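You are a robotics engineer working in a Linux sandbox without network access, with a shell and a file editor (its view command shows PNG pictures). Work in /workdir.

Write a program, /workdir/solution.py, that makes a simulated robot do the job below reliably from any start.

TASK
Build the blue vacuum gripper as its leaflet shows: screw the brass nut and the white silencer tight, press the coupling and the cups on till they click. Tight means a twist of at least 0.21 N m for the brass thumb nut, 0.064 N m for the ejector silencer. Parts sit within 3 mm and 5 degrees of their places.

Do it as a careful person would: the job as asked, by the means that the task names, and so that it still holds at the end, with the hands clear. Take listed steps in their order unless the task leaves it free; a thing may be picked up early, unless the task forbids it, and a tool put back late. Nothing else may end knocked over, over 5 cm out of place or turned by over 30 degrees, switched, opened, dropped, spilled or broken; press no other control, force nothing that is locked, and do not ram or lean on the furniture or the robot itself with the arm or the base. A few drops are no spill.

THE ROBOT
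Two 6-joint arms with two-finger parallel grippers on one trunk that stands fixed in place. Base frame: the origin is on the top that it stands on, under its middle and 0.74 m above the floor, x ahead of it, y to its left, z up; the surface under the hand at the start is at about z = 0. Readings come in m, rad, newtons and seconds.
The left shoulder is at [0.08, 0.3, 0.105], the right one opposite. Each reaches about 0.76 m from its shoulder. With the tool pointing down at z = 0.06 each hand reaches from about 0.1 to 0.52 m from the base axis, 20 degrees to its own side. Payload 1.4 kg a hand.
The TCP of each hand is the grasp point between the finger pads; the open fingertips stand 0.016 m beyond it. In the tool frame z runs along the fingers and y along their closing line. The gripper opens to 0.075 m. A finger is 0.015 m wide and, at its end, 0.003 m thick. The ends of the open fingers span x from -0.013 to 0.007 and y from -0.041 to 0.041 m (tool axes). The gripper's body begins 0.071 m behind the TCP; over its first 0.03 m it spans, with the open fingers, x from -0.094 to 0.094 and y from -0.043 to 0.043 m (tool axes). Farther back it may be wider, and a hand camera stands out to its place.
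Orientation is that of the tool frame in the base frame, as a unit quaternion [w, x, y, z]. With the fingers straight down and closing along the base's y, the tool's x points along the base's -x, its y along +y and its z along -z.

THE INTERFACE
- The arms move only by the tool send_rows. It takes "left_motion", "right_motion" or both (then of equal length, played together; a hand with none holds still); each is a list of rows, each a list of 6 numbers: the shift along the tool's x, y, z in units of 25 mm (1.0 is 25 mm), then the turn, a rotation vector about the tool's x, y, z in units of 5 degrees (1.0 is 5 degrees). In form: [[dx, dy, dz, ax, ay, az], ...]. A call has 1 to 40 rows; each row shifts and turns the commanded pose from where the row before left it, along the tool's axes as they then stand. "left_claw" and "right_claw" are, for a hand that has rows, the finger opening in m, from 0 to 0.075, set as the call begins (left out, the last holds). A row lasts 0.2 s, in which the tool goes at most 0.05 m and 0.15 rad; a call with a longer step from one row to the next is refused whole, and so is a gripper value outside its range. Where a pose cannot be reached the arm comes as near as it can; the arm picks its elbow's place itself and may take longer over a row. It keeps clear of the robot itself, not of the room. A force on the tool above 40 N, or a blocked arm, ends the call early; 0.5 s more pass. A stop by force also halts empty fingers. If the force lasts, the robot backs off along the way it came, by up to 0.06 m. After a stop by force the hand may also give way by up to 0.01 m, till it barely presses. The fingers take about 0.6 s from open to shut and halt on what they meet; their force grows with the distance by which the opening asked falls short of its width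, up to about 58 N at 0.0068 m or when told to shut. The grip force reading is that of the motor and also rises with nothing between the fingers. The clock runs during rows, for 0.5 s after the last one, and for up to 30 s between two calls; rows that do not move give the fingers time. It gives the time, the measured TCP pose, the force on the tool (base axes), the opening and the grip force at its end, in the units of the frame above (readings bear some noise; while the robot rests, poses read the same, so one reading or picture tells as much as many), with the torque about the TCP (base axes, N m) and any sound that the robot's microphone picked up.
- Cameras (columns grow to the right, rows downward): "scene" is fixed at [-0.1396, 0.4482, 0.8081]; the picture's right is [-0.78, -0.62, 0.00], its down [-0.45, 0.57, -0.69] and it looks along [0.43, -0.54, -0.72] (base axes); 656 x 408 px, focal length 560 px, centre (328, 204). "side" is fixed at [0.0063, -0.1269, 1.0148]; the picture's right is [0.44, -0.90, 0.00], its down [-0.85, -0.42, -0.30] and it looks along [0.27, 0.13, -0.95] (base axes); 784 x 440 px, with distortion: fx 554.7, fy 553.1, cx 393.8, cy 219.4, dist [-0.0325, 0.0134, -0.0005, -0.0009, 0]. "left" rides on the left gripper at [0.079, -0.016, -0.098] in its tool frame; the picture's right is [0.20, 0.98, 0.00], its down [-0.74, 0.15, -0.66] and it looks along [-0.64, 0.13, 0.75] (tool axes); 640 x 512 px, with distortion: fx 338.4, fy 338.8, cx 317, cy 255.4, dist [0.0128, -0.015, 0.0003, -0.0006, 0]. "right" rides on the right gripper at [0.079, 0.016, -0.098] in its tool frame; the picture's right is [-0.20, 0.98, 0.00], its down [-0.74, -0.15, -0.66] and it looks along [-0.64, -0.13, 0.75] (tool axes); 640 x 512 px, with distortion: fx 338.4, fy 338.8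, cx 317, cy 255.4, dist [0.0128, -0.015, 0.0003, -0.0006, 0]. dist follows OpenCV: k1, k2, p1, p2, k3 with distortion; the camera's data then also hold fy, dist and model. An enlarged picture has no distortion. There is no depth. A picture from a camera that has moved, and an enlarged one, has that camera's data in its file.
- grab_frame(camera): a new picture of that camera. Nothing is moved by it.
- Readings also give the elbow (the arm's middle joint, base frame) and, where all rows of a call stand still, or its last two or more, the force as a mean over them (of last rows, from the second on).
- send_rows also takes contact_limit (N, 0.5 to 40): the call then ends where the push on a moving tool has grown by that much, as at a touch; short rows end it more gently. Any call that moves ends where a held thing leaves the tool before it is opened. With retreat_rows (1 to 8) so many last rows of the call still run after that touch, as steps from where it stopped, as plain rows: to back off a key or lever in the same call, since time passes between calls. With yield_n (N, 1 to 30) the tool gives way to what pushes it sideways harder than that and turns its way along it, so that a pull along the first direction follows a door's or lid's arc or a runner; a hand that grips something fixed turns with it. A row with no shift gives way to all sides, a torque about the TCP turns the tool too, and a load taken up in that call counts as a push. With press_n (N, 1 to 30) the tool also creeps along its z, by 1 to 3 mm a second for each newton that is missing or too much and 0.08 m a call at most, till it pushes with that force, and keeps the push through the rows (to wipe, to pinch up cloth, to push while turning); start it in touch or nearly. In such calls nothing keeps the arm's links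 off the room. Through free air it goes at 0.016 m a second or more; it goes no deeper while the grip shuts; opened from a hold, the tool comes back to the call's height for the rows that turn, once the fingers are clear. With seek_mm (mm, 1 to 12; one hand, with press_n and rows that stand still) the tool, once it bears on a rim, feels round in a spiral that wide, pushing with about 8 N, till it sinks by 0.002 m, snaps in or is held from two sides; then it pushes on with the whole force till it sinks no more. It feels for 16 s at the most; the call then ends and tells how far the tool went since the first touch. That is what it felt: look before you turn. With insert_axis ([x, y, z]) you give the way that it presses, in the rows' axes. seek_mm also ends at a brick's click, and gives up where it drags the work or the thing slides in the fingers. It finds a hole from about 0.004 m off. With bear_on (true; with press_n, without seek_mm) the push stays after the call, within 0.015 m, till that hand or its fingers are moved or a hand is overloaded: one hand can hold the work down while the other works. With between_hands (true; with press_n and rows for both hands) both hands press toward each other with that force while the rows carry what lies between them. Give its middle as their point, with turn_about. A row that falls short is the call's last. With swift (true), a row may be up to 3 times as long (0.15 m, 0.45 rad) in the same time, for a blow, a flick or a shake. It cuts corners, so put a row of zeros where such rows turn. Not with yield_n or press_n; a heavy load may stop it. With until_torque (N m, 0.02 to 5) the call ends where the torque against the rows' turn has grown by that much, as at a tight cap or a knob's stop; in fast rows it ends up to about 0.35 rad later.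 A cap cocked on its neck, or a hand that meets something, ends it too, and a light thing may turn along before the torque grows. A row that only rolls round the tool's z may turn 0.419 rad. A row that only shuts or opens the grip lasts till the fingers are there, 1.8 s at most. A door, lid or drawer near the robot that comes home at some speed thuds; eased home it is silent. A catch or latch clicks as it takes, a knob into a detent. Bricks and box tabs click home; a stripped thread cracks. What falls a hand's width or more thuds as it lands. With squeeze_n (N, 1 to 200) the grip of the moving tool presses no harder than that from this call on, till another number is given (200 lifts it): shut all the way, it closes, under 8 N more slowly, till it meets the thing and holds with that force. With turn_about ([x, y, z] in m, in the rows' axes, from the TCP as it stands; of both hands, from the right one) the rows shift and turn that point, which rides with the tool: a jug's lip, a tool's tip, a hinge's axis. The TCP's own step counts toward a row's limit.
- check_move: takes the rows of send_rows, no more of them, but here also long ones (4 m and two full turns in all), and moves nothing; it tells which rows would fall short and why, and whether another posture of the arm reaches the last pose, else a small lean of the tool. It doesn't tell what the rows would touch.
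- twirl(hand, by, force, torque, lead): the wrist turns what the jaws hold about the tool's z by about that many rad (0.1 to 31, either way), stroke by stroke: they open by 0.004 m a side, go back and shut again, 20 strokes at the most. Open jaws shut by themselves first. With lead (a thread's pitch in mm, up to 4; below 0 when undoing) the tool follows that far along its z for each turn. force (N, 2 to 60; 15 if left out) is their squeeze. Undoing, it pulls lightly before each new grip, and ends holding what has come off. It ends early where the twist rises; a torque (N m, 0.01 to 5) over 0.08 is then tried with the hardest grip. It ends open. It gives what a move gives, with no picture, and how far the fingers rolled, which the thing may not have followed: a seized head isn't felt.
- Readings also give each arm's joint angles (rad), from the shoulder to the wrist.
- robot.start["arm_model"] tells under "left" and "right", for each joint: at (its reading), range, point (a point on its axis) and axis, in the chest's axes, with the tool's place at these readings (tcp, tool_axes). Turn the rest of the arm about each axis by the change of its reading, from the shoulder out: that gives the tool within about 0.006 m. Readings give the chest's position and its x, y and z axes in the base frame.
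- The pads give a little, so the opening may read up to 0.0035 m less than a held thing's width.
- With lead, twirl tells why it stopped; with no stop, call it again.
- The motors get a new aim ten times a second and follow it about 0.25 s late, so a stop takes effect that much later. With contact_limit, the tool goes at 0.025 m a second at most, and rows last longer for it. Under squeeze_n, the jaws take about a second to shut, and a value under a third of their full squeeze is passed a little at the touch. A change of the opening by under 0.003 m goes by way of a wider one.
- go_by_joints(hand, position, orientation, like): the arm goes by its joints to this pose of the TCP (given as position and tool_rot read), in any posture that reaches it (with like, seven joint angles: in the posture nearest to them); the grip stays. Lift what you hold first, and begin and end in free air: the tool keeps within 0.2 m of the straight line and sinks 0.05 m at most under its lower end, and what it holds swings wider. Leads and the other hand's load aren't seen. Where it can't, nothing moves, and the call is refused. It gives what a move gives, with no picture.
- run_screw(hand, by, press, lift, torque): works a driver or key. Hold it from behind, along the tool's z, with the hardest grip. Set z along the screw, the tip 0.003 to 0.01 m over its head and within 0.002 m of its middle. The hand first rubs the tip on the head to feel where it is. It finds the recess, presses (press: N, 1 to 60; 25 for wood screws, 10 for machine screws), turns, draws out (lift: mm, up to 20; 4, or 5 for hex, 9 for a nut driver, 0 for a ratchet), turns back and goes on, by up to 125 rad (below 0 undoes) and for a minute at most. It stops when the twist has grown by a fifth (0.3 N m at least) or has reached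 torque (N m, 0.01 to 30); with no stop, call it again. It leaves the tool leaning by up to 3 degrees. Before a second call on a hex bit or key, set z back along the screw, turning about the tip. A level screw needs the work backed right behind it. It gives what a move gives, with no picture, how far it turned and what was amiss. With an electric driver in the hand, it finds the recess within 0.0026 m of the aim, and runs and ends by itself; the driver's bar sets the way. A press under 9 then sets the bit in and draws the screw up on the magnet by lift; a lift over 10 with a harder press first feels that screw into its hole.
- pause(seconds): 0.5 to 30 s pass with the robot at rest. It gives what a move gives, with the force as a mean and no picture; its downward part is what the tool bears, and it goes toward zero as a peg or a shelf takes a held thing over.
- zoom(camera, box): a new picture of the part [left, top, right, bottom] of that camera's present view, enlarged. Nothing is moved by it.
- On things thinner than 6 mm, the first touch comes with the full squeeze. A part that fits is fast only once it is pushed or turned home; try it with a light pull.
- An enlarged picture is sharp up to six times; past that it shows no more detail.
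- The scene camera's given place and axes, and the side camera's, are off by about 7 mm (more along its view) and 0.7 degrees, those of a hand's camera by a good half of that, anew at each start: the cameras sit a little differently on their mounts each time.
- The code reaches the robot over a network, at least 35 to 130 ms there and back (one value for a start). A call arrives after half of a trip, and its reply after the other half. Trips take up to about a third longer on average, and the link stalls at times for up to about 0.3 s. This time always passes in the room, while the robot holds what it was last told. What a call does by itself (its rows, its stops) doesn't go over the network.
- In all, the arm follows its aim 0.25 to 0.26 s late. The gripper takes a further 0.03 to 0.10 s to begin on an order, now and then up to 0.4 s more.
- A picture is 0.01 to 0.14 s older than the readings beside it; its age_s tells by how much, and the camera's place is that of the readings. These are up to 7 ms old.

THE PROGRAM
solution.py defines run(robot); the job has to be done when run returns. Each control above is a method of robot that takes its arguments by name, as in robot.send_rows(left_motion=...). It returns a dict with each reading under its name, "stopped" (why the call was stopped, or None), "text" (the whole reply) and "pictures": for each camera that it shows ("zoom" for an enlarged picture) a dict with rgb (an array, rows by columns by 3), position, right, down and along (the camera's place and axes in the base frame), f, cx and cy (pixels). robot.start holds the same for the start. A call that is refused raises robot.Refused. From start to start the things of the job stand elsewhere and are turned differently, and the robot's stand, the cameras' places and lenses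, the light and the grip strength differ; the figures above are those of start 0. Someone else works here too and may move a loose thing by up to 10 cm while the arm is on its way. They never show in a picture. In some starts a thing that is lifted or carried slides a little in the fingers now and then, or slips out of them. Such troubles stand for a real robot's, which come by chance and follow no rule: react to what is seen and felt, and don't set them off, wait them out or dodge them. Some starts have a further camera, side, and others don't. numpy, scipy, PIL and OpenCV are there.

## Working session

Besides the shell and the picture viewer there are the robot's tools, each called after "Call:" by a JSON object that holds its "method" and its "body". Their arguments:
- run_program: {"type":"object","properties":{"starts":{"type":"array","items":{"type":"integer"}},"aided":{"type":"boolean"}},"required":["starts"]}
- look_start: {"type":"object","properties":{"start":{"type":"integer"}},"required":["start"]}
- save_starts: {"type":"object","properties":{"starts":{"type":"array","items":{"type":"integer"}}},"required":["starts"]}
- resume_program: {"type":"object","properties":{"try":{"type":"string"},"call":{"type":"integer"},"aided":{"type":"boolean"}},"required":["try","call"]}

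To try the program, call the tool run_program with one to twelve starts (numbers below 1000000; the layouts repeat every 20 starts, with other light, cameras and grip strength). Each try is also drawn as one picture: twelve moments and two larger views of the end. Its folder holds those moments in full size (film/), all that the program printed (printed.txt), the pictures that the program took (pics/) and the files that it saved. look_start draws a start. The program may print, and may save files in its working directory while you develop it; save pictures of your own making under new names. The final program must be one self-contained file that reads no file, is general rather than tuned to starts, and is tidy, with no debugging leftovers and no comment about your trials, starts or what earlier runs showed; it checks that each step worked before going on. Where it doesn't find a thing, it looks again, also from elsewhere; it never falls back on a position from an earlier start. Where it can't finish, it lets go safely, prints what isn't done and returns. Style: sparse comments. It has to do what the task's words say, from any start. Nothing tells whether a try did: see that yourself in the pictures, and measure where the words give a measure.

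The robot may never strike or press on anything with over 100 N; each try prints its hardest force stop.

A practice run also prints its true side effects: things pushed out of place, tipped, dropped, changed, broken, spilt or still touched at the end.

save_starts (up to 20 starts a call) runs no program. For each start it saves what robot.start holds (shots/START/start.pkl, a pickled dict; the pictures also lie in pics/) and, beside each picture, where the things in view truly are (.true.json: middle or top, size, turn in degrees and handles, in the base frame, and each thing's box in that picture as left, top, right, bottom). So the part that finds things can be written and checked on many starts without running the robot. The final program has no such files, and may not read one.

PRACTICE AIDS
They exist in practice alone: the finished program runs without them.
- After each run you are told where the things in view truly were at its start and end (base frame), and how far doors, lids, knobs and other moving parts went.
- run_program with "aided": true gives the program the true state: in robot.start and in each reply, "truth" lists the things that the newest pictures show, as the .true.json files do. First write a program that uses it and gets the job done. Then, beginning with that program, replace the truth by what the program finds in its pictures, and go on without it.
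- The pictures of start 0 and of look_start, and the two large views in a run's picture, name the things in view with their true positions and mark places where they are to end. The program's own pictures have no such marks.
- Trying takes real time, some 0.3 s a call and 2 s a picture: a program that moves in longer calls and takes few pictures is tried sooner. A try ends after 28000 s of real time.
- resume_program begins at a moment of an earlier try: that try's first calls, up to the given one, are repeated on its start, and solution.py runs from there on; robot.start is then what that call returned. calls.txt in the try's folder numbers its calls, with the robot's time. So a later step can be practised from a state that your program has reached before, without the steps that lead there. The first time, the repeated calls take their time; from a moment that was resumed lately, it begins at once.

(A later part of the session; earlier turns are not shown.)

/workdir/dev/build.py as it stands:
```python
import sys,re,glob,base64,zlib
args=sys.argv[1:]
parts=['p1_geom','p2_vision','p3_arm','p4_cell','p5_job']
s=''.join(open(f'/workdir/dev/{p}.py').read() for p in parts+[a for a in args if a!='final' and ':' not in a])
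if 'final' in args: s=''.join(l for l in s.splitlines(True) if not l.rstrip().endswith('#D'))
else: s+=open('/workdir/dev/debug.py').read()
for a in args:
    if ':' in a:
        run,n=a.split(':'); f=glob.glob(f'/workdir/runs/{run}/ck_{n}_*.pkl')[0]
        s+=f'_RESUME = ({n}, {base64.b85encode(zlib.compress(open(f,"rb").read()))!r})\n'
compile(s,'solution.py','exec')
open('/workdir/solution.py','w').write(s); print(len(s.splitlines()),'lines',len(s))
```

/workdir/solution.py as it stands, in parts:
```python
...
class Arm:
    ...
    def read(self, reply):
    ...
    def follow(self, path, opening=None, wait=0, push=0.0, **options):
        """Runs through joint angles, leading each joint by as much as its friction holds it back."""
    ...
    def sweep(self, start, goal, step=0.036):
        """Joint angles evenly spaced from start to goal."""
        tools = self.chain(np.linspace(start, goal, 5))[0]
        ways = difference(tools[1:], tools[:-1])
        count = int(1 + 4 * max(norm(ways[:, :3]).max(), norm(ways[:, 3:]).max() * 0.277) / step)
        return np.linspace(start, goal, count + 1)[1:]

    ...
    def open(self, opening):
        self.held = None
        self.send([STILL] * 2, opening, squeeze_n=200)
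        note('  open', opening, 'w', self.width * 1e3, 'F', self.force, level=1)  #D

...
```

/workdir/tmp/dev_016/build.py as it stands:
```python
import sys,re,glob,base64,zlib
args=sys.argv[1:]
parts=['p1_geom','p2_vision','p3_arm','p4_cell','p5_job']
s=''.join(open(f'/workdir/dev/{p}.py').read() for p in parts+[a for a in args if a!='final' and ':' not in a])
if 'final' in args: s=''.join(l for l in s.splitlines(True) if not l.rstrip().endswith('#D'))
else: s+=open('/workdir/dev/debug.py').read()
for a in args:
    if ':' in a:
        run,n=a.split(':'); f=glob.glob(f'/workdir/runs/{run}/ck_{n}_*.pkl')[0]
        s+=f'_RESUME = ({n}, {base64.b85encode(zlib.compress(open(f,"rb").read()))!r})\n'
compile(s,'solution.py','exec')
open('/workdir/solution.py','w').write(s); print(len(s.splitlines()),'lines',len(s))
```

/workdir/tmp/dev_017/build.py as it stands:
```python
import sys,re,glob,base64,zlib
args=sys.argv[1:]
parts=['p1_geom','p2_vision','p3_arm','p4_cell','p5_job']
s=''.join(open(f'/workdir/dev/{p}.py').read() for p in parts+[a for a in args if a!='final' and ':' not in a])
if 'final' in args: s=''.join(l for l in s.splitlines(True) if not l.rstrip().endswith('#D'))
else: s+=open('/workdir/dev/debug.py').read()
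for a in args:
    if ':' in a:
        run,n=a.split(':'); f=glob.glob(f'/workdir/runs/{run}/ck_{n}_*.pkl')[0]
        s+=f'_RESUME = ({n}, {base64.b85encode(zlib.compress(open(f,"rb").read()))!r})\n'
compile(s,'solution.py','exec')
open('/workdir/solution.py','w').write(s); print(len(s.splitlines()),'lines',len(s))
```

```bash
cd /workdir && cat dev/p2_vision.py dev/debug.py dev/an/lay.py dev/an/off.py; cat /tmp/l1.py /tmp/l2.py
```

```text
# ---------------------------------------------------------------- seeing

class View:
    """A picture with the pose of its camera."""

    def __init__(self, picture, pose=None):
        axes = [picture['right'], picture['down'], picture['along']]
        self.pose = frame(picture['position'], squared(axes)) if pose is None else pose
        self.focal = np.array([picture['f'], picture.get('fy', picture['f'])])
        self.centre = np.array([picture['cx'], picture['cy']])
        self.dist = np.array(picture.get('dist', np.zeros(5)))
        self.size = np.array(picture['rgb'].shape[1::-1])
        smooth = cv2.GaussianBlur(picture['rgb'].astype(np.float32), (0, 0), 0.7)
        red, green, blue = np.moveaxis(np.log(smooth + 8), -1, 0)
        self.tones = np.dstack([(red + green + blue) / 3, red - green, blue - green])
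        self.signal = np.sqrt(smooth + 8)

    @property
    def eye(self):
        return self.pose[:3, 3]

    def bend(self, n):
        k1, k2, p1, p2, k3 = self.dist
        x, y = n[..., 0], n[..., 1]
        r = np.minimum(x * x + y * y, 2.0)
        gain = 1 + r * (k1 + r * (k2 + r * k3))
        return np.stack([x * gain + 2 * p1 * x * y + p2 * (r + 2 * x * x),
                         y * gain + 2 * p2 * x * y + p1 * (r + 2 * y * y)], -1)

    def depth(self, points):
        return (points - self.eye) @ self.pose[:3, 2]

    def pixel(self, points):
        local = (points - self.eye) @ self.pose[:3, :3]
        return self.bend(np.clip(local[..., :2] / np.maximum(local[..., 2:], 5 * MM), -9, 9)) * self.focal + self.centre

    def ray(self, pixels):
        target = (np.asarray(pixels, float) - self.centre) / self.focal
        n = target
        for _ in range(4):
            n = n + target - self.bend(n)
        return np.concatenate([n, np.ones_like(n[..., :1])], -1) @ self.pose[:3, :3].T

    def on_level(self, pixels, height):
        ray = self.ray(pixels)
        return self.eye + ray * (height - self.eye[2]) / np.minimum(ray[..., 2:], -1e-3)

    def shows(self, pixels, border=3):
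        return ((pixels > border) & (pixels < self.size - 1 - border)).all(-1)

    def lookup(self, mask, points, border=3):
        """Which of the points fall on the mask."""
        pixels = self.pixel(points)
        u, v = np.moveaxis(np.clip(pixels, 0, self.size - 1).astype(int), -1, 0)
        return self.shows(pixels, border) & (self.depth(points) > 0.05) & mask[v, u]

    def scale(self, point):
        """Pixels to the metre at that point."""
        return self.focal[0] / max(self.depth(point), 0.02)

    def colours(self):
        light, red, blue = np.moveaxis(cv2.GaussianBlur(self.tones, (0, 0), 0.6), -1, 0)
        mat = (red < -0.22) & (red > -0.65) & (blue < 0.05) & (blue > -0.35)
        level = 4.6
        if (mat & (light > 4)).mean() > 0.05:
            level, mat_red, mat_blue = np.median(self.tones[mat & (light > 4)], axis=0)
            red, blue = red - mat_red - 0.38, blue - mat_blue - 0.13
        warm = red + 0.5 * blue
        dark = light < level - 0.8
        return {'brass': (blue < -0.42) & (warm < 0),
                'orange': (red > 0.3) & (warm >= 0),
                'blue': (blue > 0.17) & (red < -0.4),
                'pale': (np.abs(red + 0.03) < 0.17) & (np.abs(blue) < 0.2) & (light > level - 0.6),
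                'dark': dark,
                'mat': (np.abs(red + 0.38) < 0.15) & (np.abs(blue + 0.13) < 0.17) & ~dark}

    def draw(self, canvas, points, value=1, corner=(0, 0)):
        if len(points):
            hull = cv2.convexHull(((self.pixel(points) - corner) * 8).round().astype(np.int32))
            cv2.fillConvexPoly(canvas, hull, value, shift=3)

    def cover(self, things, margin=0):
        canvas = np.zeros(self.size[::-1], np.uint8)
        for thing in things:
            for points, _ in thing.shape.pieces:
                self.draw(canvas, in_front(self, apply(thing.pose, points)))
        return cv2.dilate(canvas, np.ones((2 * margin + 1,) * 2, np.uint8)) > 0


def in_front(view, points, near=0.02):
    """The corners of a convex solid, cut off where it reaches behind the camera."""
    depth = view.depth(points) - near
    front, back = points[depth > 0], points[depth <= 0]
    share = (depth[depth > 0][:, None] / (depth[depth > 0][:, None] - depth[depth <= 0]))[..., None]
    return np.r_[front, (front[:, None] + share * (back - front[:, None])).reshape(-1, 3)]


def sample(image, pixels):
    pixels = pixels.astype(np.float32)
    return cv2.remap(image, pixels[..., 0], pixels[..., 1], cv2.INTER_LINEAR, borderMode=cv2.BORDER_REPLICATE)


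def hidden(points, eye, things, margin=0.0):
    """Which points lie behind one of the things, seen from the eye."""
    covered = np.zeros(len(points), bool)
    way = unit(eye - points)
    for thing in things:
        along = ((thing.middle - points) * way).sum(1)
        miss = norm(points + along[:, None] * way - thing.middle)
        reach = thing.shape.reach + margin
        near = np.flatnonzero(~covered & (miss < reach) & (along > -reach))
        if len(near):
            first = np.maximum(along[near] - reach, 0.4 * MM + 2 * margin)
            last = np.minimum(along[near] + reach, norm(eye - points[near]))
            steps = first[:, None] + (last - first)[:, None] * np.linspace(0, 1, 60)
            local = apply(inverse(thing.pose), points[near, None] + steps[..., None] * way[near, None])
            inside = thing.shape.gap(local) < margin if margin else thing.shape.contains(local)
            covered[near] = inside.any(1)
    return covered


def outline(view, things, others):
    """The visible edges of the things: points, their pixels and the normals in the picture."""
    points, ahead = [], []
    for thing in things:
        edges = thing.shape.edges(apply(inverse(thing.pose), view.eye))
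        points.append(apply(thing.pose, edges[:, :3]))
        ahead.append(apply(thing.pose, edges[:, :3] + 0.1 * MM * edges[:, 3:]))
    points, ahead = np.vstack(points), np.vstack(ahead)
    pixels = view.pixel(points)
    keep = view.shows(pixels) & (view.depth(points) > 0.03)
    keep[keep] = ~hidden(points[keep], view.eye, things)
    keep[keep] = ~hidden(points[keep], view.eye, others, 0.8 * MM)
    tangents = unit(view.pixel(ahead[keep]) - pixels[keep])
    return points[keep], pixels[keep], tangents[:, ::-1] * [-1, 1]


def best_shift(view, pixels, normals, reach):
    """The shift in the picture, up to reach pixels, that lays an outline on the most edges, and its worth."""
    step = max(1.0, reach / 14)
    signal = cv2.GaussianBlur(view.signal, (0, 0), 0.6 * step)
    grid = np.arange(-reach, reach + 0.1, step)
    shifts = np.stack(np.meshgrid(grid, grid), -1).reshape(-1, 2)
    spots = pixels + shifts[:, None]
    change = norm(sample(signal, spots + normals * step) - sample(signal, spots - normals * step))
    score = (change / (change + 1.0)).mean(1) * (1 - 0.1 * (shifts ** 2).sum(1) / reach ** 2)
    return shifts[np.argmax(score)], score.max()


def find_edges(view, pixels, normals, reach):
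    """For each point, the offset along its normal of the likeliest edge, and that edge's strength."""
    offsets = np.arange(-int(reach) - 2, int(reach) + 2.1, 0.5)
    spots = pixels[:, None] + normals[:, None] * offsets[:, None]
    side = normals[:, None, ::-1] * [-1, 1]
    profile = sum(sample(view.signal, spots + k * side) for k in (-1.5, 0, 1.5)) / 3
    change = norm(profile[:, 4:] - profile[:, :-4])
    left, mid, right = change[:, :-2], change[:, 1:-1], change[:, 2:]
    offsets = offsets[3:-3]
    worth = np.sqrt(mid) * ((mid >= left) & (mid > right)) * np.exp(-0.7 * (offsets / reach) ** 2)
    k = np.argmax(worth, axis=1)
    a, b, c = (values[np.arange(len(k)), k] for values in (left, mid, right))
    between = np.clip(0.25 * (a - c) / np.minimum(a - 2 * b + c, -1e-6), -0.25, 0.25)
    return offsets[k] + between, b * (worth.max(1) > 0)


@dataclass
class Fit:
    pose: np.ndarray
    support: float
    count: int
    information: np.ndarray


def fit_pose(views, things, others=(), search=4 * MM, spread=(4 * MM, 4 * DEG), first=1.5 * MM):
    """Lays the edges of rigidly joined things on the pictures and gives the pose of the first."""
    start = pose = things[0].pose
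    origin = inverse(start)
    prior = np.diag(1 / np.repeat(spread, 3) ** 2) if len(spread) == 2 else np.diag(1 / np.square(spread))

    def outlines():
        return [(view, *outline(view, placed(things, pose @ origin), others)) for view in views]

    view, points, pixels, normals = outlines()[0]
    if search and len(points) > 8:
        middle = points.mean(0)
        shift = best_shift(view, pixels, normals, search * view.scale(middle))[0] / view.scale(middle)
        start = pose = shifted(pose, view.pose[:3, :2] @ shift)
    support, count, information = 0.0, 0, np.zeros((6, 6))
    for reach in first * np.array([1, 0.6, 0.35, 0.2, 0.2]):
        matches = []
        for view, points, pixels, normals in outlines():
            if len(points):
                span = max(reach * view.scale(points.mean(0)), 1.5)
                offsets, strength = find_edges(view, pixels, normals, span)
                matches.append((view, apply(inverse(pose), points), pixels + normals * offsets[:, None], normals,
                                np.clip(strength / 0.4 - 0.4, 0, 1), np.full(len(points), max(span / 3, 0.5))))
        if sum(len(match[1]) for match in matches) < 12:
            return Fit(pose, 0.0, 0, information)
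        trust, width = (np.concatenate([match[k] for match in matches]) for k in (4, 5))

        def errors(at):
            return np.concatenate([((v.pixel(apply(at, local)) - seen) * n).sum(1) for v, local, seen, n, *_ in matches])

        slope = (np.array([errors(at) for at in nudged(pose, np.eye(6) * 1e-6)]) - errors(pose)).T / 1e-6
        for _ in range(4):
            error = errors(pose)
            weight = trust / (1 + (error / width) ** 2) ** 2 / (3 * width) ** 2
            information = slope.T @ (weight[:, None] * slope)
            pull = slope.T @ (weight * error) + prior @ difference(pose, start)
            pose = nudged(pose, -np.linalg.solve(information + prior, pull))
        good = (trust > 0.3) & (np.abs(errors(pose)) < 1.5 * width)
        support, count = good.mean(), int(good.sum())
    return Fit(pose, support, count, information)


def search_pose(view, things, others):
    """As fit_pose, from a guess that may be centimetres and some degrees off."""
    start = things[0].pose
    points, _, normals = outline(view, things, others)
    if len(points) < 30:
        return Fit(start, 0.0, 0, np.zeros((6, 6)))
    scale, guesses = view.scale(points.mean(0)), []
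    for yaw, nearer in zip(*grid(np.arange(-9, 10, 3) * DEG, [-14 * MM, 0, 14 * MM])):
        pose = nudged(start, np.r_[unit(view.eye - points.mean(0)) * nearer, UP * yaw])
        shift, worth = best_shift(view, view.pixel(apply(pose @ inverse(start), points[::2])), normals[::2], 28 * MM * scale)
        guesses.append((worth, shifted(pose, view.pose[:3, :2] @ shift / scale)))
    fits = []
    for _, pose in sorted(guesses, key=lambda guess: -guess[0])[:8]:
        for first in (7 * MM, 3 * MM):
            fit = fit_pose([view], placed(things, pose @ inverse(start)), others, 0, (10 * MM, 4 * DEG), first)
            pose = fit.pose
        fits.append(fit)
        if fit.support > 0.7:
            break
    return max(fits, key=lambda fit: fit.support)


def edge_worth(view, signal, thing, others, step):
    """How strongly a blurred picture changes across the thing's outline."""
    _, pixels, normals = outline(view, [thing], others)
    if len(pixels) < 12:
        return 0.0
    change = norm(np.subtract(*sample(signal, np.array([pixels + normals * step, pixels - normals * step]))))
    return (change / (change + 1.0)).mean()


def placed(things, pose):
    return [thing.at(pose @ thing.pose) for thing in things]


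def silhouette(view, thing, corner, size):
    """For each of the thing's colours, where it shows in a window of the picture."""
    canvas = np.zeros(size[::-1], np.uint8)
    pieces = [(apply(thing.pose, points), colour) for points, colour in thing.shape.pieces]
    names = sorted({colour for _, colour in pieces})
    for points, colour in sorted(pieces, key=lambda piece: -norm(piece[0].mean(0) - view.eye)):
        view.draw(canvas, points, names.index(colour) + 1, corner)
    return {name: canvas == k + 1 for k, name in enumerate(names)}


def match(view, colours, free, thing, middle, extent):
    """Slides a resting part over a blob of colour; gives how well it explains it, and where."""
    level = thing.middle[2]
    thing = thing.at(shifted(thing.pose, view.on_level(middle, level) - thing.middle))
    pixels = view.pixel(apply(thing.pose, thing.shape.corners))
    corner, size = np.floor(pixels.min(0)).astype(int) - 1, np.ceil(np.ptp(pixels, axis=0)).astype(int) + 3
    if size.max() > 500:
        return -np.inf, thing
    slide = np.maximum(np.abs(extent - size) // 2, size // 4) + 3
    window = np.stack(np.meshgrid(*[np.arange(c - s, c + n + s) for c, n, s in zip(corner, size, slide)]), -1)
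    inside = view.shows(window, 0)
    x, y = np.moveaxis(np.clip(window, 0, view.size - 1), -1, 0)
    gain = 0
    for colour, mask in silhouette(view, thing, corner, size).items():
        worth = np.where(colours[colour][y, x], 1, np.where(colours['mat'][y, x], -1, -0.2)) * (inside & free[y, x])
        gain = gain + cv2.matchTemplate(worth.astype(np.float32), mask.astype(np.float32), cv2.TM_CCORR)
    _, best, _, at = cv2.minMaxLoc(gain)
    thing.pose = shifted(thing.pose, view.on_level(view.pixel(thing.middle) + at - slide, level) - thing.middle)
    return best * (1.12 if lean(thing.pose) < 0.1 else 1), thing


KINDS = {'pale': ('plate', 'rack', 'silencer'), 'orange': ('cup',), 'brass': ('stem', 'nut'),
         'blue': ('coupling',), 'dark': ('coupling',)}


def spot(view, colours, free, ground):
    """The parts that stand out from the ground, as far as the free pixels of a picture show them."""
    found, free = [], free.copy()
    for colour, names in KINDS.items():
        left = (cv2.morphologyEx(colours[colour].astype(np.uint8), cv2.MORPH_OPEN, np.ones((3, 3))) > 0) & ground
        for _ in range(12):
            count, labels, stats, centres = cv2.connectedComponentsWithStats((left & free).astype(np.uint8))
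            areas = [stats[k, 4] / view.scale(view.on_level(centres[k], 0.015)) ** 2 * (stats[k, 4] > 20)
                     for k in range(1, count)]
            if max(areas, default=0) < (8 * MM) ** 2:
                break
            blob = labels == np.argmax(areas) + 1
            pixels = np.argwhere(blob)[:, ::-1]
            extent, usable = np.ptp(pixels, axis=0), free & ground if colour == 'pale' else free
            tries = [match(view, colours, usable, Thing(name, SHAPES[name], rest), pixels.mean(0), extent)
                     for name in names for rest in RESTS[name]]
            tries = [match(view, colours, usable, thing, view.pixel(thing.middle), extent)
                     for _, thing in sorted(tries, key=lambda result: -result[0])[:8]]
            thing = max(tries, key=lambda result: result[0])[1]
            shown = silhouette(view, thing, (0, 0), view.size)
            whole = np.any(list(shown.values()), axis=0)
            grown = cv2.dilate(whole.astype(np.uint8), np.ones((7, 7))) > 0
            right, area = np.array([((mask & usable & colours[name]).sum(), (mask & usable).sum())
                                    for name, mask in shown.items()]).T
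            visible = (whole & usable).sum() / max(whole.sum(), 1)
            in_frame = view.shows(view.pixel(apply(thing.pose, thing.shape.corners)), 0).mean()
            fill = right.sum() / max(area.sum(), 1) * (right >= 0.25 * area).all()
            spill = (colours[colour] & ground & grown & ~whole).sum() / max((grown & ~whole).sum(), 1)
            note('blob', colour, thing.name, round(lean(thing.pose) / DEG), thing.middle, np.array([fill, spill, visible, in_frame]), level=2)  #D
            if fill > 0.55 and spill < 0.45 and visible * in_frame > 0.6:
                thing.score = fill * (visible * in_frame) ** 2 * view.scale(thing.middle) * MM
                found.append(thing)
                free &= ~grown
            if thing not in found or not (blob & whole).any():
                left &= ~blob
    return found


# ---- debugging
import time as _time, pickle as _pickle, os as _os
np.set_printoptions(precision=1, suppress=True, linewidth=250)
_state = dict(n=0, t=0.0, calls=0, truth=None)
def note(*a, level=0):
    with open('log.txt', 'a') as f:
        f.write(f"{'  ' * level}[{_state['t']:.0f} #{_state['calls']}] " + ' '.join(
            (np.array2string(x * 1e3) + 'mm' if x.shape == (3,) and np.abs(x).max() < 0.8 and a[0] != '  moved' and a[0] != '  eased' and a[0] != 'F' and a[0] != '  grip' else np.array2string(x, precision=2 if np.abs(x).max() < 1.5 else 1)) if isinstance(x, np.ndarray) else f'{x:.3g}' if isinstance(x, float) else str(x) for x in a) + '\n')
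_View = View.__init__
def _init(s, picture, pose=None):
    _View(s, picture, pose); s.pic = picture
View.__init__ = _init
def show(view, tag, things=(), others=(), text='', free=None, joined=False):
    im = (255 * (view.pic['rgb'][:, :, ::-1] / 255.) ** .7).astype(np.uint8).copy()
    if free is not None: im[~free] = im[~free] * 0.6 + np.array([40, 0, 40])
    for group in ([list(things)] if tag in ('body',) else [[t] for t in things]):
        if group:
            for p in outline(view, group, others)[1]: cv2.circle(im, tuple((p * 8).round().astype(int).tolist()), 6, (0, 0, 255), -1, 16, 3)
    _state['n'] += 1
    cv2.putText(im, f"{_state['n']} #{_state['calls']} {tag} {text}", (4, 24), 0, .8, (255, 0, 255), 2)
    cv2.imwrite(f"v{_state['n']:03d}_{tag}.jpg", im, [1, 88])
    if KEEP:
        d = {k: v for k, v in view.pic.items() if k != 'rgb'}; d['png'] = cv2.imencode('.webp', view.pic['rgb'], [64, 97])[1]
        _pickle.dump((d, view.pose, [(t.name, t.pose) for t in things], [(t.name, t.pose, t.shape.corners if t.name == 'finger' else None) for t in others]), open(f"v{_state['n']:03d}_{tag}.pkl", 'wb'))
KEEP = True
class Spy:
    def __init__(s, robot): s._r = robot; s.start = robot.start; s.Refused = robot.Refused
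    def __getattr__(s, name):
        def call(**k):
            r = getattr(s._r, name)(**k); _state['calls'] += 1; _state['t'] = r.get('t', _state['t'])
            if 'truth' in r: _state['truth'] = r['truth']
            with open('texts.txt', 'a') as f: f.write(f"#{_state['calls']} {name} { {a: (len(b) if a.endswith('motion') else b) for a, b in k.items()} } " + ' | '.join(l for l in r.get('text', '').split('\n') if not l.startswith(('left_', 'right_', 'chest', 't:'))) [:700] + '\n')
            return r
        return call
class _P(_pickle.Pickler):
    def persistent_id(s, o):
        if isinstance(o, Spy): return ('robot',)
        if isinstance(o, type) and globals().get(o.__name__) is o and o.__module__ == Job.__module__: return ('class', o.__name__)
        for k, v in SHAPES.items():
            if o is v: return ('shape', k)
        if isinstance(o, np.ndarray) and o.size > 400000: return ('none',)
def mark(job, tag):
    with open(f"ck_{_state['calls']}_{tag}.pkl", 'wb') as f: _P(f).dump(job)
    note('MARK', tag)
def _load(data, robot):
    import io
    class U(_pickle.Unpickler):
        def persistent_load(s, p):
            return robot if p[0] == 'robot' else globals()[p[1]] if p[0] == 'class' else SHAPES[p[1]] if p[0] == 'shape' else None
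    return U(io.BytesIO(data)).load()
Arm.__hash__ = lambda s: id(s) >> 4
_run = run
_RESUME = None
def run(robot):
    t = _time.process_time()
    try:
        if _RESUME:
            import base64, zlib
            _state['calls'] = _RESUME[0]
            resumed(_load(zlib.decompress(base64.b85decode(_RESUME[1])), Spy(robot)))
        else: _run(Spy(robot))
    except Exception:
        import traceback; note(traceback.format_exc()); print(traceback.format_exc()[-500:])
    note('cpu', _time.process_time() - t)
exec(open('/workdir/dev/an/off.py').read())
import json,time,copy
np.set_printoptions(precision=3,suppress=True,linewidth=200)
LOG=[]
def note(*a,level=0): LOG.append(a)
BODIES={}
for c,ls in (((0.34,-0.055),(0,1,2,5,9,10,13,14,15,17)),((0.34,-0.155),(4,16,19)),((0.29,-0.105),(6,11,18)),((0.29,-0.155),(7,8)),((0.29,-0.055),(12,)),((0.24,-0.155),(3,))):
    for l in ls: BODIES[l]=c
NAMES={'cup stem':'stem','clamp plate':'plate','brass thumb nut':'nut','ejector silencer':'silencer','hose coupling':'coupling','suction cup':'cup'}
def layout(L):
    j=ck('022_start32',263)
    j.body=frame([*BODIES[L],BODY_TOP]); j.fitted=[]; j.started=None; j.outlooks={}; j.setbacks=0; j.barred=[]
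    for a in j.arms: a.motor=j.parking(a); a.drag=np.zeros(6); a.held=None
    T={}
    for f in glob.glob(f'/workdir/shots/{L}/pics/*.true.json'):
        for t in json.load(open(f))['things']:
            if t['name'] in NAMES: T[(t['name'],tuple(t['centre']))]=t
    j.loose=[]
    for t in T.values():
        n=NAMES[t['name']]
        if t['tilt']>40: pose=on_mat(n,RESTS[n][1:][np.argmin([abs(np.sin(np.arctan2(*r[1::-1,2])-t['yaw']*DEG)) for r in RESTS[n][1:]])],np.array(t['centre']))
        else: pose=frame([*t['centre'][:2],0])@spun((t['yaw']-90)*DEG)
        j.loose.append(Thing(n,SHAPES[n],pose,1.0))
    j.lay_out_mat(); j.doubt[:]=0
    return j
def simulate(j,names=PART,verbose=True):
    out=[]
    for name in names:
        for _ in range(12):
            if not j.free_seats(name): break
            LOG.clear()
            try: thing,plan=j.choose(name)
            except Trouble as t:
                out.append((name,'FAIL')); 
                for s in j.free_seats(name): j.fitted.append(Thing(name,SHAPES[name],s))
                break
            out.append(LOG[-1][1:])
            j.loose.remove(thing)
            if plan.release is None: j.fitted.append(thing.at(j.placing(plan.arm,name,plan.hold)[1]))
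            else: j.loose.append(thing.at(plan.rest))
    return out
import pickle,os,sys,glob,cv2,numpy as np
os.chdir('/tmp')
exec(open('/workdir/solution.py').read())
KEEP=False
def load(run,n):
    f=glob.glob(f'/workdir/runs/{run}/v{n:03d}_*.pkl')[0]
    d,pose,things,others=pickle.load(open(f,'rb'))
    d=dict(d); d['rgb']=cv2.imdecode(d['png'],1)
    v=View(d,pose)
    fing=[Thing('finger',Block(c),p) for n_,p,c in others if n_=='finger']
    return v,things,fing
def draw(v,things,others=(),z=1,box=None,joined=False):
    im=(255*(v.pic['rgb'][:,:,::-1]/255.)**.7).astype(np.uint8).copy()
    im=cv2.resize(im,None,fx=z,fy=z,interpolation=cv2.INTER_CUBIC)
    P=[]
    for g in ([things] if joined else [[t] for t in things]):
        for p in outline(v,g,others)[1]:
            P.append(p); cv2.circle(im,tuple((((p+.5)*z-.5)*8).round().astype(int).tolist()),10,(0,0,255),-1,16,3)
    if box and P:
        c=((np.min(P,0)+np.max(P,0))/2*z); im=cv2.getRectSubPix(im,(box,box),tuple(c.tolist()))
    return im
def sheet(ims,n):
    while len(ims)%n: ims.append(0*ims[0])
    cv2.imwrite('/tmp/v.png',np.vstack([np.hstack(ims[k:k+n]) for k in range(0,len(ims),n)]))
def ck(run,n):
    return _load(open(glob.glob(f"/workdir/runs/{run}/ck_{n}_*.pkl")[0],"rb").read(),None)
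def fit_shape(make,p0,steps,cases,rounds=4):
    """cases: (view, pose, others, spread)"""
    p=np.array(p0,float); poses=[c[1] for c in cases]
    def score(p,keep=False):
        sh=make(p); tot=0
        for i,(v,_,o,sp) in enumerate(cases):
            f=fit_pose([v],[Thing('x',sh,poses[i])],o,0,sp,0.8*MM)
            if keep: poses[i]=f.pose
            _,px,nr=outline(v,[Thing('x',sh,f.pose)],o)
            c=norm(sample(v.signal,(px+nr)[None])-sample(v.signal,(px-nr)[None]))[0]
            tot+=(c/(c+.7)).mean()
        return tot/len(cases)
    best=score(p,True)
    for r in range(rounds):
        for k,s in enumerate(steps):
            for d in (1,-1):
                while s:
                    q=p.copy(); q[k]+=d*s/(1+r)
                    sc=score(q)
                    if sc>best+1e-4: p=q; best=max(sc,score(p,True))
                    else: break
        print(r,round(best,3),np.round(p,2).tolist(),flush=True)
    return p,poses
_ck=ck
def ck(run,n):
    j=_ck(run,n)
    if not hasattr(j,'leaflet'):
        j.leaflet=Leaflet()
        for f in sorted(glob.glob(f'/workdir/runs/{run}/v*_observe.pkl'))[:12]:
            v=load(run,int(f.split('/')[-1][1:4]))[0]; j.leaflet.observe(v,j.body,v.colours()['mat'])
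    if not hasattr(j,'barred'): j.barred=[]
    return j
exec(open('/workdir/dev/an/lay.py').read())
for L in map(int,sys.argv[1:]):
    j=layout(L); t=time.time()
    out=simulate(j)
    print(L,round(time.time()-t),'s', max(o[4] for o in out if o[1]!='FAIL'))
    for o in out:
        if o[1]!='direct' or o[6]>0 or o[4]>7: print('   ',*o)
    sys.stdout.flush()
exec(open('/workdir/dev/an/lay.py').read())
rng=np.random.default_rng(int(sys.argv[1])); res=[]
for k in range(int(sys.argv[2])):
    L=rng.integers(20); j=layout(L)
    name=rng.choice(['stem']*4+['plate','nut','silencer','coupling']+['cup']*4)
    if L in (2,3): continue
    names=list(PART); 
    for n in names[:names.index(name)]:
        j.loose=[t for t in j.loose if t.name!=n]; j.fitted+=[Thing(n,SHAPES[n],s) for s in PART[n].seats]
    th=rng.choice([t for t in j.loose if t.name==name])
    for _ in range(50):
        a=rng.uniform(0,7); d=rng.uniform(.04,.1)
        p=shifted(th.pose,[d*np.cos(a),d*np.sin(a),0])
        c=apply(p,th.shape.corners)
        if clearance(c,0,[t for t in j.loose if t is not th]+j.fixtures()+[a.foot()[0] for a in j.arms],-1)>0.01: break
    th.pose=p
    j.loose=[t for t in j.loose if t is th or t.name!=name]
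    LOG.clear()
    try: j.choose(name); o=LOG[-1][1:]; res.append(o[1])
    except Trouble: print('FAIL',L,name,th.middle,(inverse(j.body)@p)[:2,3],flush=True); res.append('fail')
import collections; print(collections.Counter(res))
```

```bash
cd /workdir && cat dev/x3.py; ls -la runs/024_start12 /tmp/*.py | head -60; head -c 1500 runs/024_start12/log.txt
```

```text
def build(self):
    import pickle, re
    for arm in self.arms:
        arm.move(hand_pose(arm.tool()[:3, 3] * [0.65, 1, 0] + 0.14 * UP, 0.0), step=0.036, opening=WIDEST)
    self.body = frame([0.34, 0, 0.044])
    for arm in self.arms:
        q = self.parking(arm); arm.follow(arm.sweep(arm.q, q), wait=1)
    arm, out, rng = self.arms[0], [], np.random.default_rng(0)
    B = arm.points[0] * [1, 1, 0]
    def probe(path):
        rows, last = [], arm.chain(arm.aim)[0]
        for goal in arm.chain(path)[0]:
            step = difference(goal, last)
            rows.append(np.r_[step[:3] @ last[:3, :3] / 0.025, step[3:] @ last[:3, :3] / (5 * DEG)].tolist()); last = goal
        r = arm.robot.check_move(right_motion=rows)
        m = re.search(r'row (\d+): ([^;]*);', r['text'])
        return (int(m.group(1)) - 1, m.group(2)) if m else (None, '')
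    for opening, N in ((0.028, 420), (0.044, 130)):
        arm.follow(arm.sweep(arm.q, np.array([0.3, 0.1, 1.7, 1.3, np.pi / 2, 0])), opening, wait=5)
        n = 0
        while n < N:
            if n % 3:
                y = rng.uniform(-0.125, 0.125); way = np.array([1., 0, 0]); p = B + [0.02, y, rng.uniform(0.012, 0.06)]
                yaw = np.pi + rng.normal(0, 0.5) if rng.random() < 0.7 else rng.uniform(-np.pi, np.pi)
            else:
                s = rng.choice([-1, 1]); way = np.array([0, s, 0.]); p = B + [rng.uniform(-0.04, 0.06), s * 0.085, rng.uniform(0.012, 0.06)]
                yaw = rng.uniform(-np.pi, np.pi)
            pose = hand_pose(p, yaw, rng.uniform(-0.7, 0.75) * (rng.random() < 0.8)) @ spun(rng.uniform(-0.3, 0.3) * (rng.random() < 0.3), np.array([1., 0, 0]))
            d = np.linspace(0.12, 0, 25)
            q = arm.joints_for(shifted(pose, np.outer(d, way)))
            if not reachable(q[:14]).all(): continue
            m = np.argmin(np.r_[reachable(q), False])
            try:
                k, why = probe(np.r_[np.linspace(arm.aim, q[0], 15)[1:], q[:m]])
                if k is None or k <= 14 or 'body' not in why: continue
                k -= 14
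                fine = np.linspace(q[k - 1], q[k], 11)
                k2, why = probe(np.r_[np.linspace(arm.aim, q[0], 15)[1:], q[:k - 1:3], fine])
            except Exception as e: note('refused', e); continue
            if k2 is None: continue
            k2 -= 14 + len(q[:k - 1:3])
            if k2 < 1: continue
            out.append((arm.width, fine[k2 - 1], fine[k2], way, arm.chain(arm.aim)[0], read_pose(arm.reply, 'right'))); n += 1
    pickle.dump(out, open('guard2.pkl', 'wb'))
    raise Trouble('mapped')
Job.build = build
-rw-r--r-- 1 agent agent  647 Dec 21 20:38 /tmp/a.py
-rw-r--r-- 1 agent agent  367 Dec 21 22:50 /tmp/a1.py
-rw-r--r-- 1 agent agent  569 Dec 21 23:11 /tmp/a2.py
-rw-r--r-- 1 agent agent  778 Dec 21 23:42 /tmp/a3.py
-rw-r--r-- 1 agent agent  663 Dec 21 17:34 /tmp/a4.py
-rw-r--r-- 1 agent agent 3508 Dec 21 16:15 /tmp/a5.py
-rw-r--r-- 1 agent agent 2789 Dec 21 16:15 /tmp/a6.py
-rw-r--r-- 1 agent agent  447 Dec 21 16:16 /tmp/a7.py
-rw-r--r-- 1 agent agent 1003 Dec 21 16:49 /tmp/a8.py
-rw-r--r-- 1 agent agent 1454 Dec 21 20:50 /tmp/g.py
-rw-r--r-- 1 agent agent  245 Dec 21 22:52 /tmp/g1.py
-rw-r--r-- 1 agent agent 1391 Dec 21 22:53 /tmp/g2.py
-rw-r--r-- 1 agent agent 1100 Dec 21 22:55 /tmp/g3.py
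-rw-r--r-- 1 agent agent  935 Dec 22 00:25 /tmp/g4.py
-rw-r--r-- 1 agent agent 1092 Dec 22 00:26 /tmp/g5.py
-rw-r--r-- 1 agent agent 1066 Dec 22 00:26 /tmp/g6.py
-rw-r--r-- 1 agent agent 1710 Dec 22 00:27 /tmp/g7.py
-rw-r--r-- 1 agent agent 1820 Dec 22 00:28 /tmp/g8.py
-rw-r--r-- 1 agent agent 1348 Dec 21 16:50 /tmp/h.py
-rw-r--r-- 1 agent agent  309 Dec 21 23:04 /tmp/l1.py
-rw-r--r-- 1 agent agent 1092 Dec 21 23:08 /tmp/l2.py
-rw-r--r-- 1 agent agent  223 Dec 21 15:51 /tmp/load.py
-rw-r--r-- 1 agent agent  588 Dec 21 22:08 /tmp/ph.py
-rw-r--r-- 1 agent agent  812 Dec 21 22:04 /tmp/r1.py
-rw-r--r-- 1 agent agent  879 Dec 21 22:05 /tmp/r2.py
-rw-r--r-- 1 agent agent 1199 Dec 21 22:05 /tmp/r3.py
-rw-r--r-- 1 agent agent  979 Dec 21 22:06 /tmp/r4.py
-rw-r--r-- 1 agent agent 1291 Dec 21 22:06 /tmp/r5.py
-rw-r--r-- 1 agent agent  586 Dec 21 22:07 /tmp/r6.py
-rw-r--r-- 1 agent agent 1104 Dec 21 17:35 /tmp/s1.py
-rw-r--r-- 1 agent agent 1237 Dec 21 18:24 /tmp/s2.py
-rw-r--r-- 1 agent agent  523 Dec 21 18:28 /tmp/s3.py
-rw-r--r-- 1 agent agent  422 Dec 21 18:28 /tmp/s4.py
-rw-r--r-- 1 agent agent 1641 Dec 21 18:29 /tmp/s5.py
-rw-r--r-- 1 agent agent 1236 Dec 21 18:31 /tmp/s6.py
-rw-r--r-- 1 agent agent 1151 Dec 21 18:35 /tmp/s7.py
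-rw-r--r-- 1 agent agent  733 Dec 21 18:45 /tmp/s8.py
-rw-r--r-- 1 agent agent  719 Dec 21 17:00 /tmp/t.py

runs/024_start12:
total 2784
drwxr-xr-x  4 agent agent    4096 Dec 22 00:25 .
drwxr-xr-x 60 agent agent    4096 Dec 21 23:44 ..
-rw-r--r--  1 agent agent  102681 Jan  1  1970 calls.txt
drwxr-xr-x  2 agent agent    4096 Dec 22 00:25 film
-rw-r--r--  1 agent agent 1378842 Jan  1  1970 film.png
-rw-r--r--  1 agent agent  298258 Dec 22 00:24 guard2.pkl
-rw-r--r--  1 agent agent     823 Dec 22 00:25 log.txt
drwxr-xr-x  2 agent agent    4096 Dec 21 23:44 pics
-rw-r--r--  1 agent agent      96 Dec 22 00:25 printed.txt
-rw-r--r--  1 agent agent  104411 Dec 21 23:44 solution.py
-rw-r--r--  1 agent agent  926579 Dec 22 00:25 texts.txt
  [1 #1]   moved 4 [ 0.2 -0.5  2.   3.2 -3.4  2.8] F [ 4.1 -0.6  1.4] M [ 0.1  -0.05  0.01] w 75 None
  [3 #2]   moved 4 [ 2.3  1.1  1.6 -1.2 -1.4 -0.8] F [ 4.2 -0.3  2.7] M [-0.01 -0.03 -0.02] w 75 None
  [5 #3]   moved 8 [ -2.   -0.2  -0.7 -15.6  11.   -6.7] F [ 1.2  0.8 -2. ] M [-0.04 -0.04 -0.07] w 75 None
  [8 #4]   moved 8 [-4.2  1.4 -3.3  7.4 18.5  5.9] F [ 2.  -0.5 -1.6] M [ 0.05 -0.04  0.06] w 75 None
  [11 #5]   moved 10 [ 0.3  2.9  3.9 20.7 -2.  17.5] F [-3.3 -1.1 -2. ] M [ 0.02  0.05 -0.01] w 28.7 None
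  [162 #3298]   moved 1 [ 2.2  1.   1.2 -0.5 -3.3 -4.2] F [-0.33  0.22  1.12] M [ 0.02 -0.01  0.06] w 44.7 None
  [162 #4406] travel right 1 [ 163.1 -432.   197.6]mm
  [217 #4407]   moved 10 [ -5.7  -1.5   0.  -21.1   5.5 -22.3] F [ 0.4 -2.3  2.2] M [-0.09 -0.03 -0.02] w 44.7 None
[217 #4407] cpu 43.3
```

```bash
cd /workdir && cat /tmp/g3.py /tmp/g7.py /tmp/g8.py; ls runs/*/guard*.pkl; cat dev/x2.py
```

```text
exec(open('/workdir/dev/an/off.py').read())
import re
np.set_printoptions(precision=1,suppress=True,linewidth=200)
j=ck('022_start43',180); arm=j.arms[0]
out=pickle.load(open('/workdir/runs/020_start3/guard.pkl','rb'))
B=arm.points[0]*[1,1,0]; print(B*1e3)
HULL=np.linspace(finger_section(0),finger_section(87),20).reshape(-1,3)
pos,neg=[],[]
for o,p,t in out:
    m=re.search(r'row (\d+): ([^;]*);',t)
    if m and 'body' in m.group(2):
        k=int(m.group(1))-1; neg.append((o,p[k])); pos+= [(o,q) for q in p[max(k-3,0):k]]
    elif 'every row' in t: pos+=[(o,q) for q in p[-4:]]
def pts(S,P): return np.array([apply(arm.chain(q)[0],np.vstack(both_fingers(P,o))) for o,q in S])-B
for nm,P in (('hull',HULL),('pw',FINGER_POINTS)):
    A,N=pts(pos,P),pts(neg,P)
    def g(X,a,b,h): return np.max(np.abs(X*1e3)-[a,b,h],-1).min(-1)
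    res=[]
    for a in np.arange(33,42,.5):
        for b in np.arange(99,108,.5):
            for h in (52,53,54,55,56):
                res.append(((g(N,a,b,h)<0).sum()-(g(A,a,b,h)<0).sum(),(g(A,a,b,h)<0).sum(),a,b,h))
    res.sort(reverse=True); print(nm,res[:8])
exec(open('/workdir/dev/an/off.py').read())
from scipy.optimize import least_squares
np.set_printoptions(precision=1,suppress=True,linewidth=200)
j=ck('023_start52',253); arm=j.arms[0]
out=pickle.load(open('/workdir/runs/024_start12/guard2.pkl','rb'))
B=arm.points[0]*[1,1,0]
FP=np.vstack([np.linspace(s[k],s[k+2],4+h//3) for k in (0,1) for h in range(0,88,3) for s in [finger_section(h)]])
Q=np.array([(a+b)/2 for _,a,b,*_ in out]); T=arm.chain(Q)[0]; O=np.array([o[0] for o in out])
P=np.array([apply(t,np.vstack(both_fingers(FP,o))) for t,o in zip(T,O)])-B; P*=1e3
C=(apply(T,np.array([86,16,-106])*MM)-B)*1e3
def base(p,P): return np.sqrt((P[...,0]-p[3])**2+np.maximum(np.abs(P[...,1]-p[4])-p[0],0)**2+(P[...,2]-p[1])**2)-p[2]
def res(p): return base(p,P).min(1)
p=np.array([68,35,42,0,0.])
for fs in (5,2,1):
    p=least_squares(res,p,loss='cauchy',f_scale=fs).x
r=res(p); print(p,np.percentile(r,[1,5,25,50,75,90,95]),(np.abs(r)<2).mean())
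print(np.histogram(r,np.arange(-6,14,1))[0])
k=base(p,P).argmin(1); L=np.vstack(both_fingers(FP,0))[k]*1e3; L[:,1]=np.abs(L[:,1]); h=16.4-L[:,2]
for a,b in ((0,3),(3,15),(15,30),(30,45),(45,60),(60,75),(75,90)):
    for nm,m in (('front',L[:,0]>6),('mid',(L[:,0]<=6)&(L[:,0]>-5.5-.86*h)),('back',L[:,0]<=-5.5-.86*h)):
        m=m&(h>=a)&(h<b)&(np.abs(r)<8)
        if m.sum()>2: print(a,b,nm,m.sum(),np.percentile(r[m],[10,50,90]))
m=r>3
# others: in the frame turning with joint 0
R=rot(np.outer(-Q[:,0],UP))
for i in np.flatnonzero(m)[:70]:
    W=P[i]@R[i].T; d=np.hypot(W[:,0],W[:,1]); 
    print(round(r[i],1),'finger nearest axis',W[d.argmin()],round(d.min()),'cam',R[i]@C[i],'cam base',round(base(p,C[i])),'q',Q[i]*10)
pickle.dump(p,open('/tmp/p.pkl','wb'))
exec(open('/tmp/g7.py').read().split('def base')[0])
import re
def base(p,P): return np.sqrt(P[...,0]**2+np.maximum(np.abs(P[...,1])-p[0],0)**2+(P[...,2]-p[1])**2)-p[2]
def sh(p,P): return np.sqrt(P[...,0]**2+P[...,1]**2+np.maximum(np.maximum(p[3]-P[...,2],P[...,2]-p[4]),0)**2)-p[5]
def res(p): return np.minimum(base(p,P).min(1),sh(p,P).min(1))
for z0 in (70,90,110):
    p=np.array([67,44,44.5,z0,125,65.])
    for fs in (3,1.5): p=least_squares(res,p,loss='cauchy',f_scale=fs).x
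    r=res(p); print(p,np.percentile(r,[1,5,25,50,75,90,95,98]),(np.abs(r)<2).mean())
print(np.histogram(r,np.arange(-6,14,1))[0])
PL=np.array([(x,y,z) for x in np.linspace(-92,10,8) for y in (-47,0,47) for z in (-70,-101)])*MM
W=(apply(T,PL)-B)*1e3; pr=np.minimum(base(p,W).min(1),sh(p,W).min(1))
cr=np.minimum(base(p,C),sh(p,C))
print('palm gap pct',np.percentile(pr,[0,1,5,25]),'cam',np.percentile(cr,[0,1,5,25]))
for i in np.flatnonzero(r>3.5): print(round(r[i],1),'palm',round(pr[i],1),'cam',round(cr[i],1),C[i],Q[i]*10)
old=pickle.load(open('/workdir/runs/020_start3/guard.pkl','rb'))
def all3(o,q):
    t=arm.chain(q)[0]; f=lambda X:np.minimum(base(p,X),sh(p,X)).min()
    fp=apply(t,np.vstack(both_fingers(FINGER_POINTS,o)))
    return np.array([f((fp-B)*1e3),f((apply(t,PL)-B)*1e3),f((apply(t,np.array([[86,16,-106]])*MM)-B)*1e3),clearance(fp,0,[POLE],-1,.1)*1e3,clearance(apply(t,PL),0,[POLE],-1,.1)*1e3,clearance(apply(t,np.array([[86,16,-106]])*MM),0,[POLE],-1,.1)*1e3])
okk=[]
for o,pa,t in old:
    m=re.search(r'row (\d+): ([^;]*);',t)
    if m and 'body' in m.group(2):
        k=int(m.group(1))-1; g=all3(o,pa[k]); okk.append(all3(o,pa[k-1]))
        if g[0]>2.5: print('old fail',g,pa[k]*10,(arm.chain(pa[k])[0][:3,3]-B)*1e3)
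    elif 'every' in t: okk.append(all3(o,pa[-1]))
print(np.percentile(okk,[0,1,3,10],axis=0))
runs/020_start3/guard.pkl
runs/024_start12/guard2.pkl


def build(self):
    import pickle, re
    for arm in self.arms:
        arm.move(hand_pose(arm.tool()[:3, 3] * [0.65, 1, 0] + 0.14 * UP, 0.0), step=0.036, opening=WIDEST)
    self.body = frame([0.34, 0, 0.044])
    for arm in self.arms:
        q = self.parking(arm); arm.follow(arm.sweep(arm.q, q), wait=1)
    arm, out, rng = self.arms[0], [], np.random.default_rng(0)
    for home, opening in (([1.1, 0.1, 1.5, 1.3, np.pi / 2, 0], 0.03), ([1.1, 0.1, 1.5, 1.3, np.pi / 2, 0], 0.075)):
        arm.follow(arm.sweep(arm.q, np.array(home)), opening, wait=3)
        n = 0
        while n < 260:
            p = np.r_[rng.uniform([-0.04, -0.42], [0.24, 0.06]), 0.018]
            pose = hand_pose(p, rng.uniform(-np.pi, np.pi), rng.uniform(-0.7, 0.7) * (rng.random() < 0.6))
            up = arm.joints_for(shifted(pose, np.outer(np.linspace(0.12, 0, 16), UP)))
            if not reachable(up[-4:]).all(): continue
            up = up[reachable(up)]
            if arm.gaps(up[-1], [POLE], opening) < -0.02 or arm.gaps(up[-1], [POLE], opening) > 0.029 and norm(p[:2]) > 0.2 and norm(p[:2] - arm.points[0][:2]) > 0.2: continue
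            path = np.r_[np.linspace(arm.aim, up[0], 25)[1:], up[1:]]
            rows, last = [], arm.chain(arm.aim)[0]
            for goal in arm.chain(path)[0]:
                step = difference(goal, last)
                rows.append(np.r_[step[:3] @ last[:3, :3] / 0.025, step[3:] @ last[:3, :3] / (5 * DEG)].tolist()); last = goal
            try: r = arm.robot.check_move(right_motion=rows)
            except Exception as e: note('refused', e); continue
            if n < 6: note({k: v for k, v in r.items() if k != 'pictures'})
            out.append((opening, path, r['text'])); n += 1
    pickle.dump(out, open('guard.pkl', 'wb'))
    raise Trouble('mapped')
Job.build = build
```

```bash
cd /workdir && cp solution.py /tmp/sol_023.py && python - <<'E'
s=open('dev/x3.py').read()
a=s.index("    for opening, N in"); b=s.index("            pose = hand_pose")
s=s[:a]+'''    for opening, N in ((0.028, 170),):
        arm.follow(arm.sweep(arm.q, np.array([0.9, 0.1, 1.7, 1.3, np.pi / 2, 0])), opening, wait=5)
        n = 0
        while n < N:
            b = rng.uniform(-1.7, 0.2); way = np.array([np.cos(b), np.sin(b), 0]); p = 0.02 * way + [0, 0, rng.uniform(0.012, 0.09)]
            yaw = b + np.pi + rng.normal(0, 0.5) if rng.random() < 0.4 else rng.uniform(-np.pi, np.pi)
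'''+s[b:]
s=s.replace("d = np.linspace(0.12, 0, 25)","d = np.linspace(0.15, 0, 25)").replace("guard2.pkl","guard3.pkl")
open('dev/x3.py','w').write(s)
E
python dev/build.py x3
```

```text
2053 lines 104181
```

Call:
{"method": "run_program", "body": {"starts": [3]}}

```text
start 3: the program ran to its end; ended at 543 s after 3790 calls; force stops 0; side effects: none; picture: runs/025_start3/film.png
truly, at the start (base frame, m): cup stem middle [0.13, -0.19, 0.024], turned -62.0 degrees; cup stem middle [0.032, -0.147, 0.008], turned 58.0 degrees; cup stem middle [0.432, 0.094, 0.024], turned -82.0 degrees; cup stem middle [0.103, 0.02, 0.024], turned 150.0 degrees; clamp plate middle [0.209, -0.394, 0.005], turned -8.0 degrees; brass thumb nut middle [0.244, 0.125, 0.008], turned 97.0 degrees; ejector silencer middle [0.386, 0.038, 0.015], turned 167.0 degrees; hose coupling middle [0.136, -0.104, 0.012], turned -157.0 degrees; suction cup middle [0.345, 0.149, 0.012], turned -79.0 degrees; suction cup middle [0.17, 0.066, 0.012], turned 150.0 degrees; suction cup middle [0.199, -0.315, 0.012], turned -143.0 degrees; suction cup middle [0.274, -0.321, 0.012], turned 39.0 degrees; pump diaphragm middle [0.368, 0.305, 0.007], turned -90.0 degrees; inlet filter middle [0.365, 0.23, 0.02], turned -90.0 degrees; vacuum gripper leaflet middle [0.491, -0.216, 0.133], turned -89.0 degrees; valve plate middle [0.26, 0.308, 0.005], turned -90.0 degrees
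truly, at the end (base frame, m): cup stem middle [0.13, -0.19, 0.024], turned -62.0 degrees; cup stem middle [0.032, -0.147, 0.008], turned 58.0 degrees; cup stem middle [0.432, 0.094, 0.024], turned -82.0 degrees; cup stem middle [0.103, 0.02, 0.024], turned 150.0 degrees; clamp plate middle [0.209, -0.394, 0.005], turned -8.0 degrees; brass thumb nut middle [0.244, 0.125, 0.008], turned 97.0 degrees; ejector silencer middle [0.386, 0.038, 0.015], turned 167.0 degrees; hose coupling middle [0.136, -0.104, 0.012], turned -157.0 degrees; suction cup middle [0.345, 0.149, 0.012], turned -79.0 degrees; suction cup middle [0.17, 0.066, 0.012], turned 150.0 degrees; suction cup middle [0.199, -0.315, 0.012], turned -143.0 degrees; suction cup middle [0.274, -0.321, 0.012], turned 39.0 degrees; link pipe middle [0.135, 0.475, 0.013], turned -90.0 degrees; pump drive middle [0.24, 0.475, 0.05], turned -90.0 degrees; black thumb nut middle [0.135, 0.365, 0.008], turned -90.0 degrees; green lens middle [0.07, -0.555, 0.028], turned -90.0 degrees
Stopped: mapped.
Not fitted: 4 x stem, 1 x plate, 1 x nut, 1 x silencer, 1 x coupling, 4 x cup.
```

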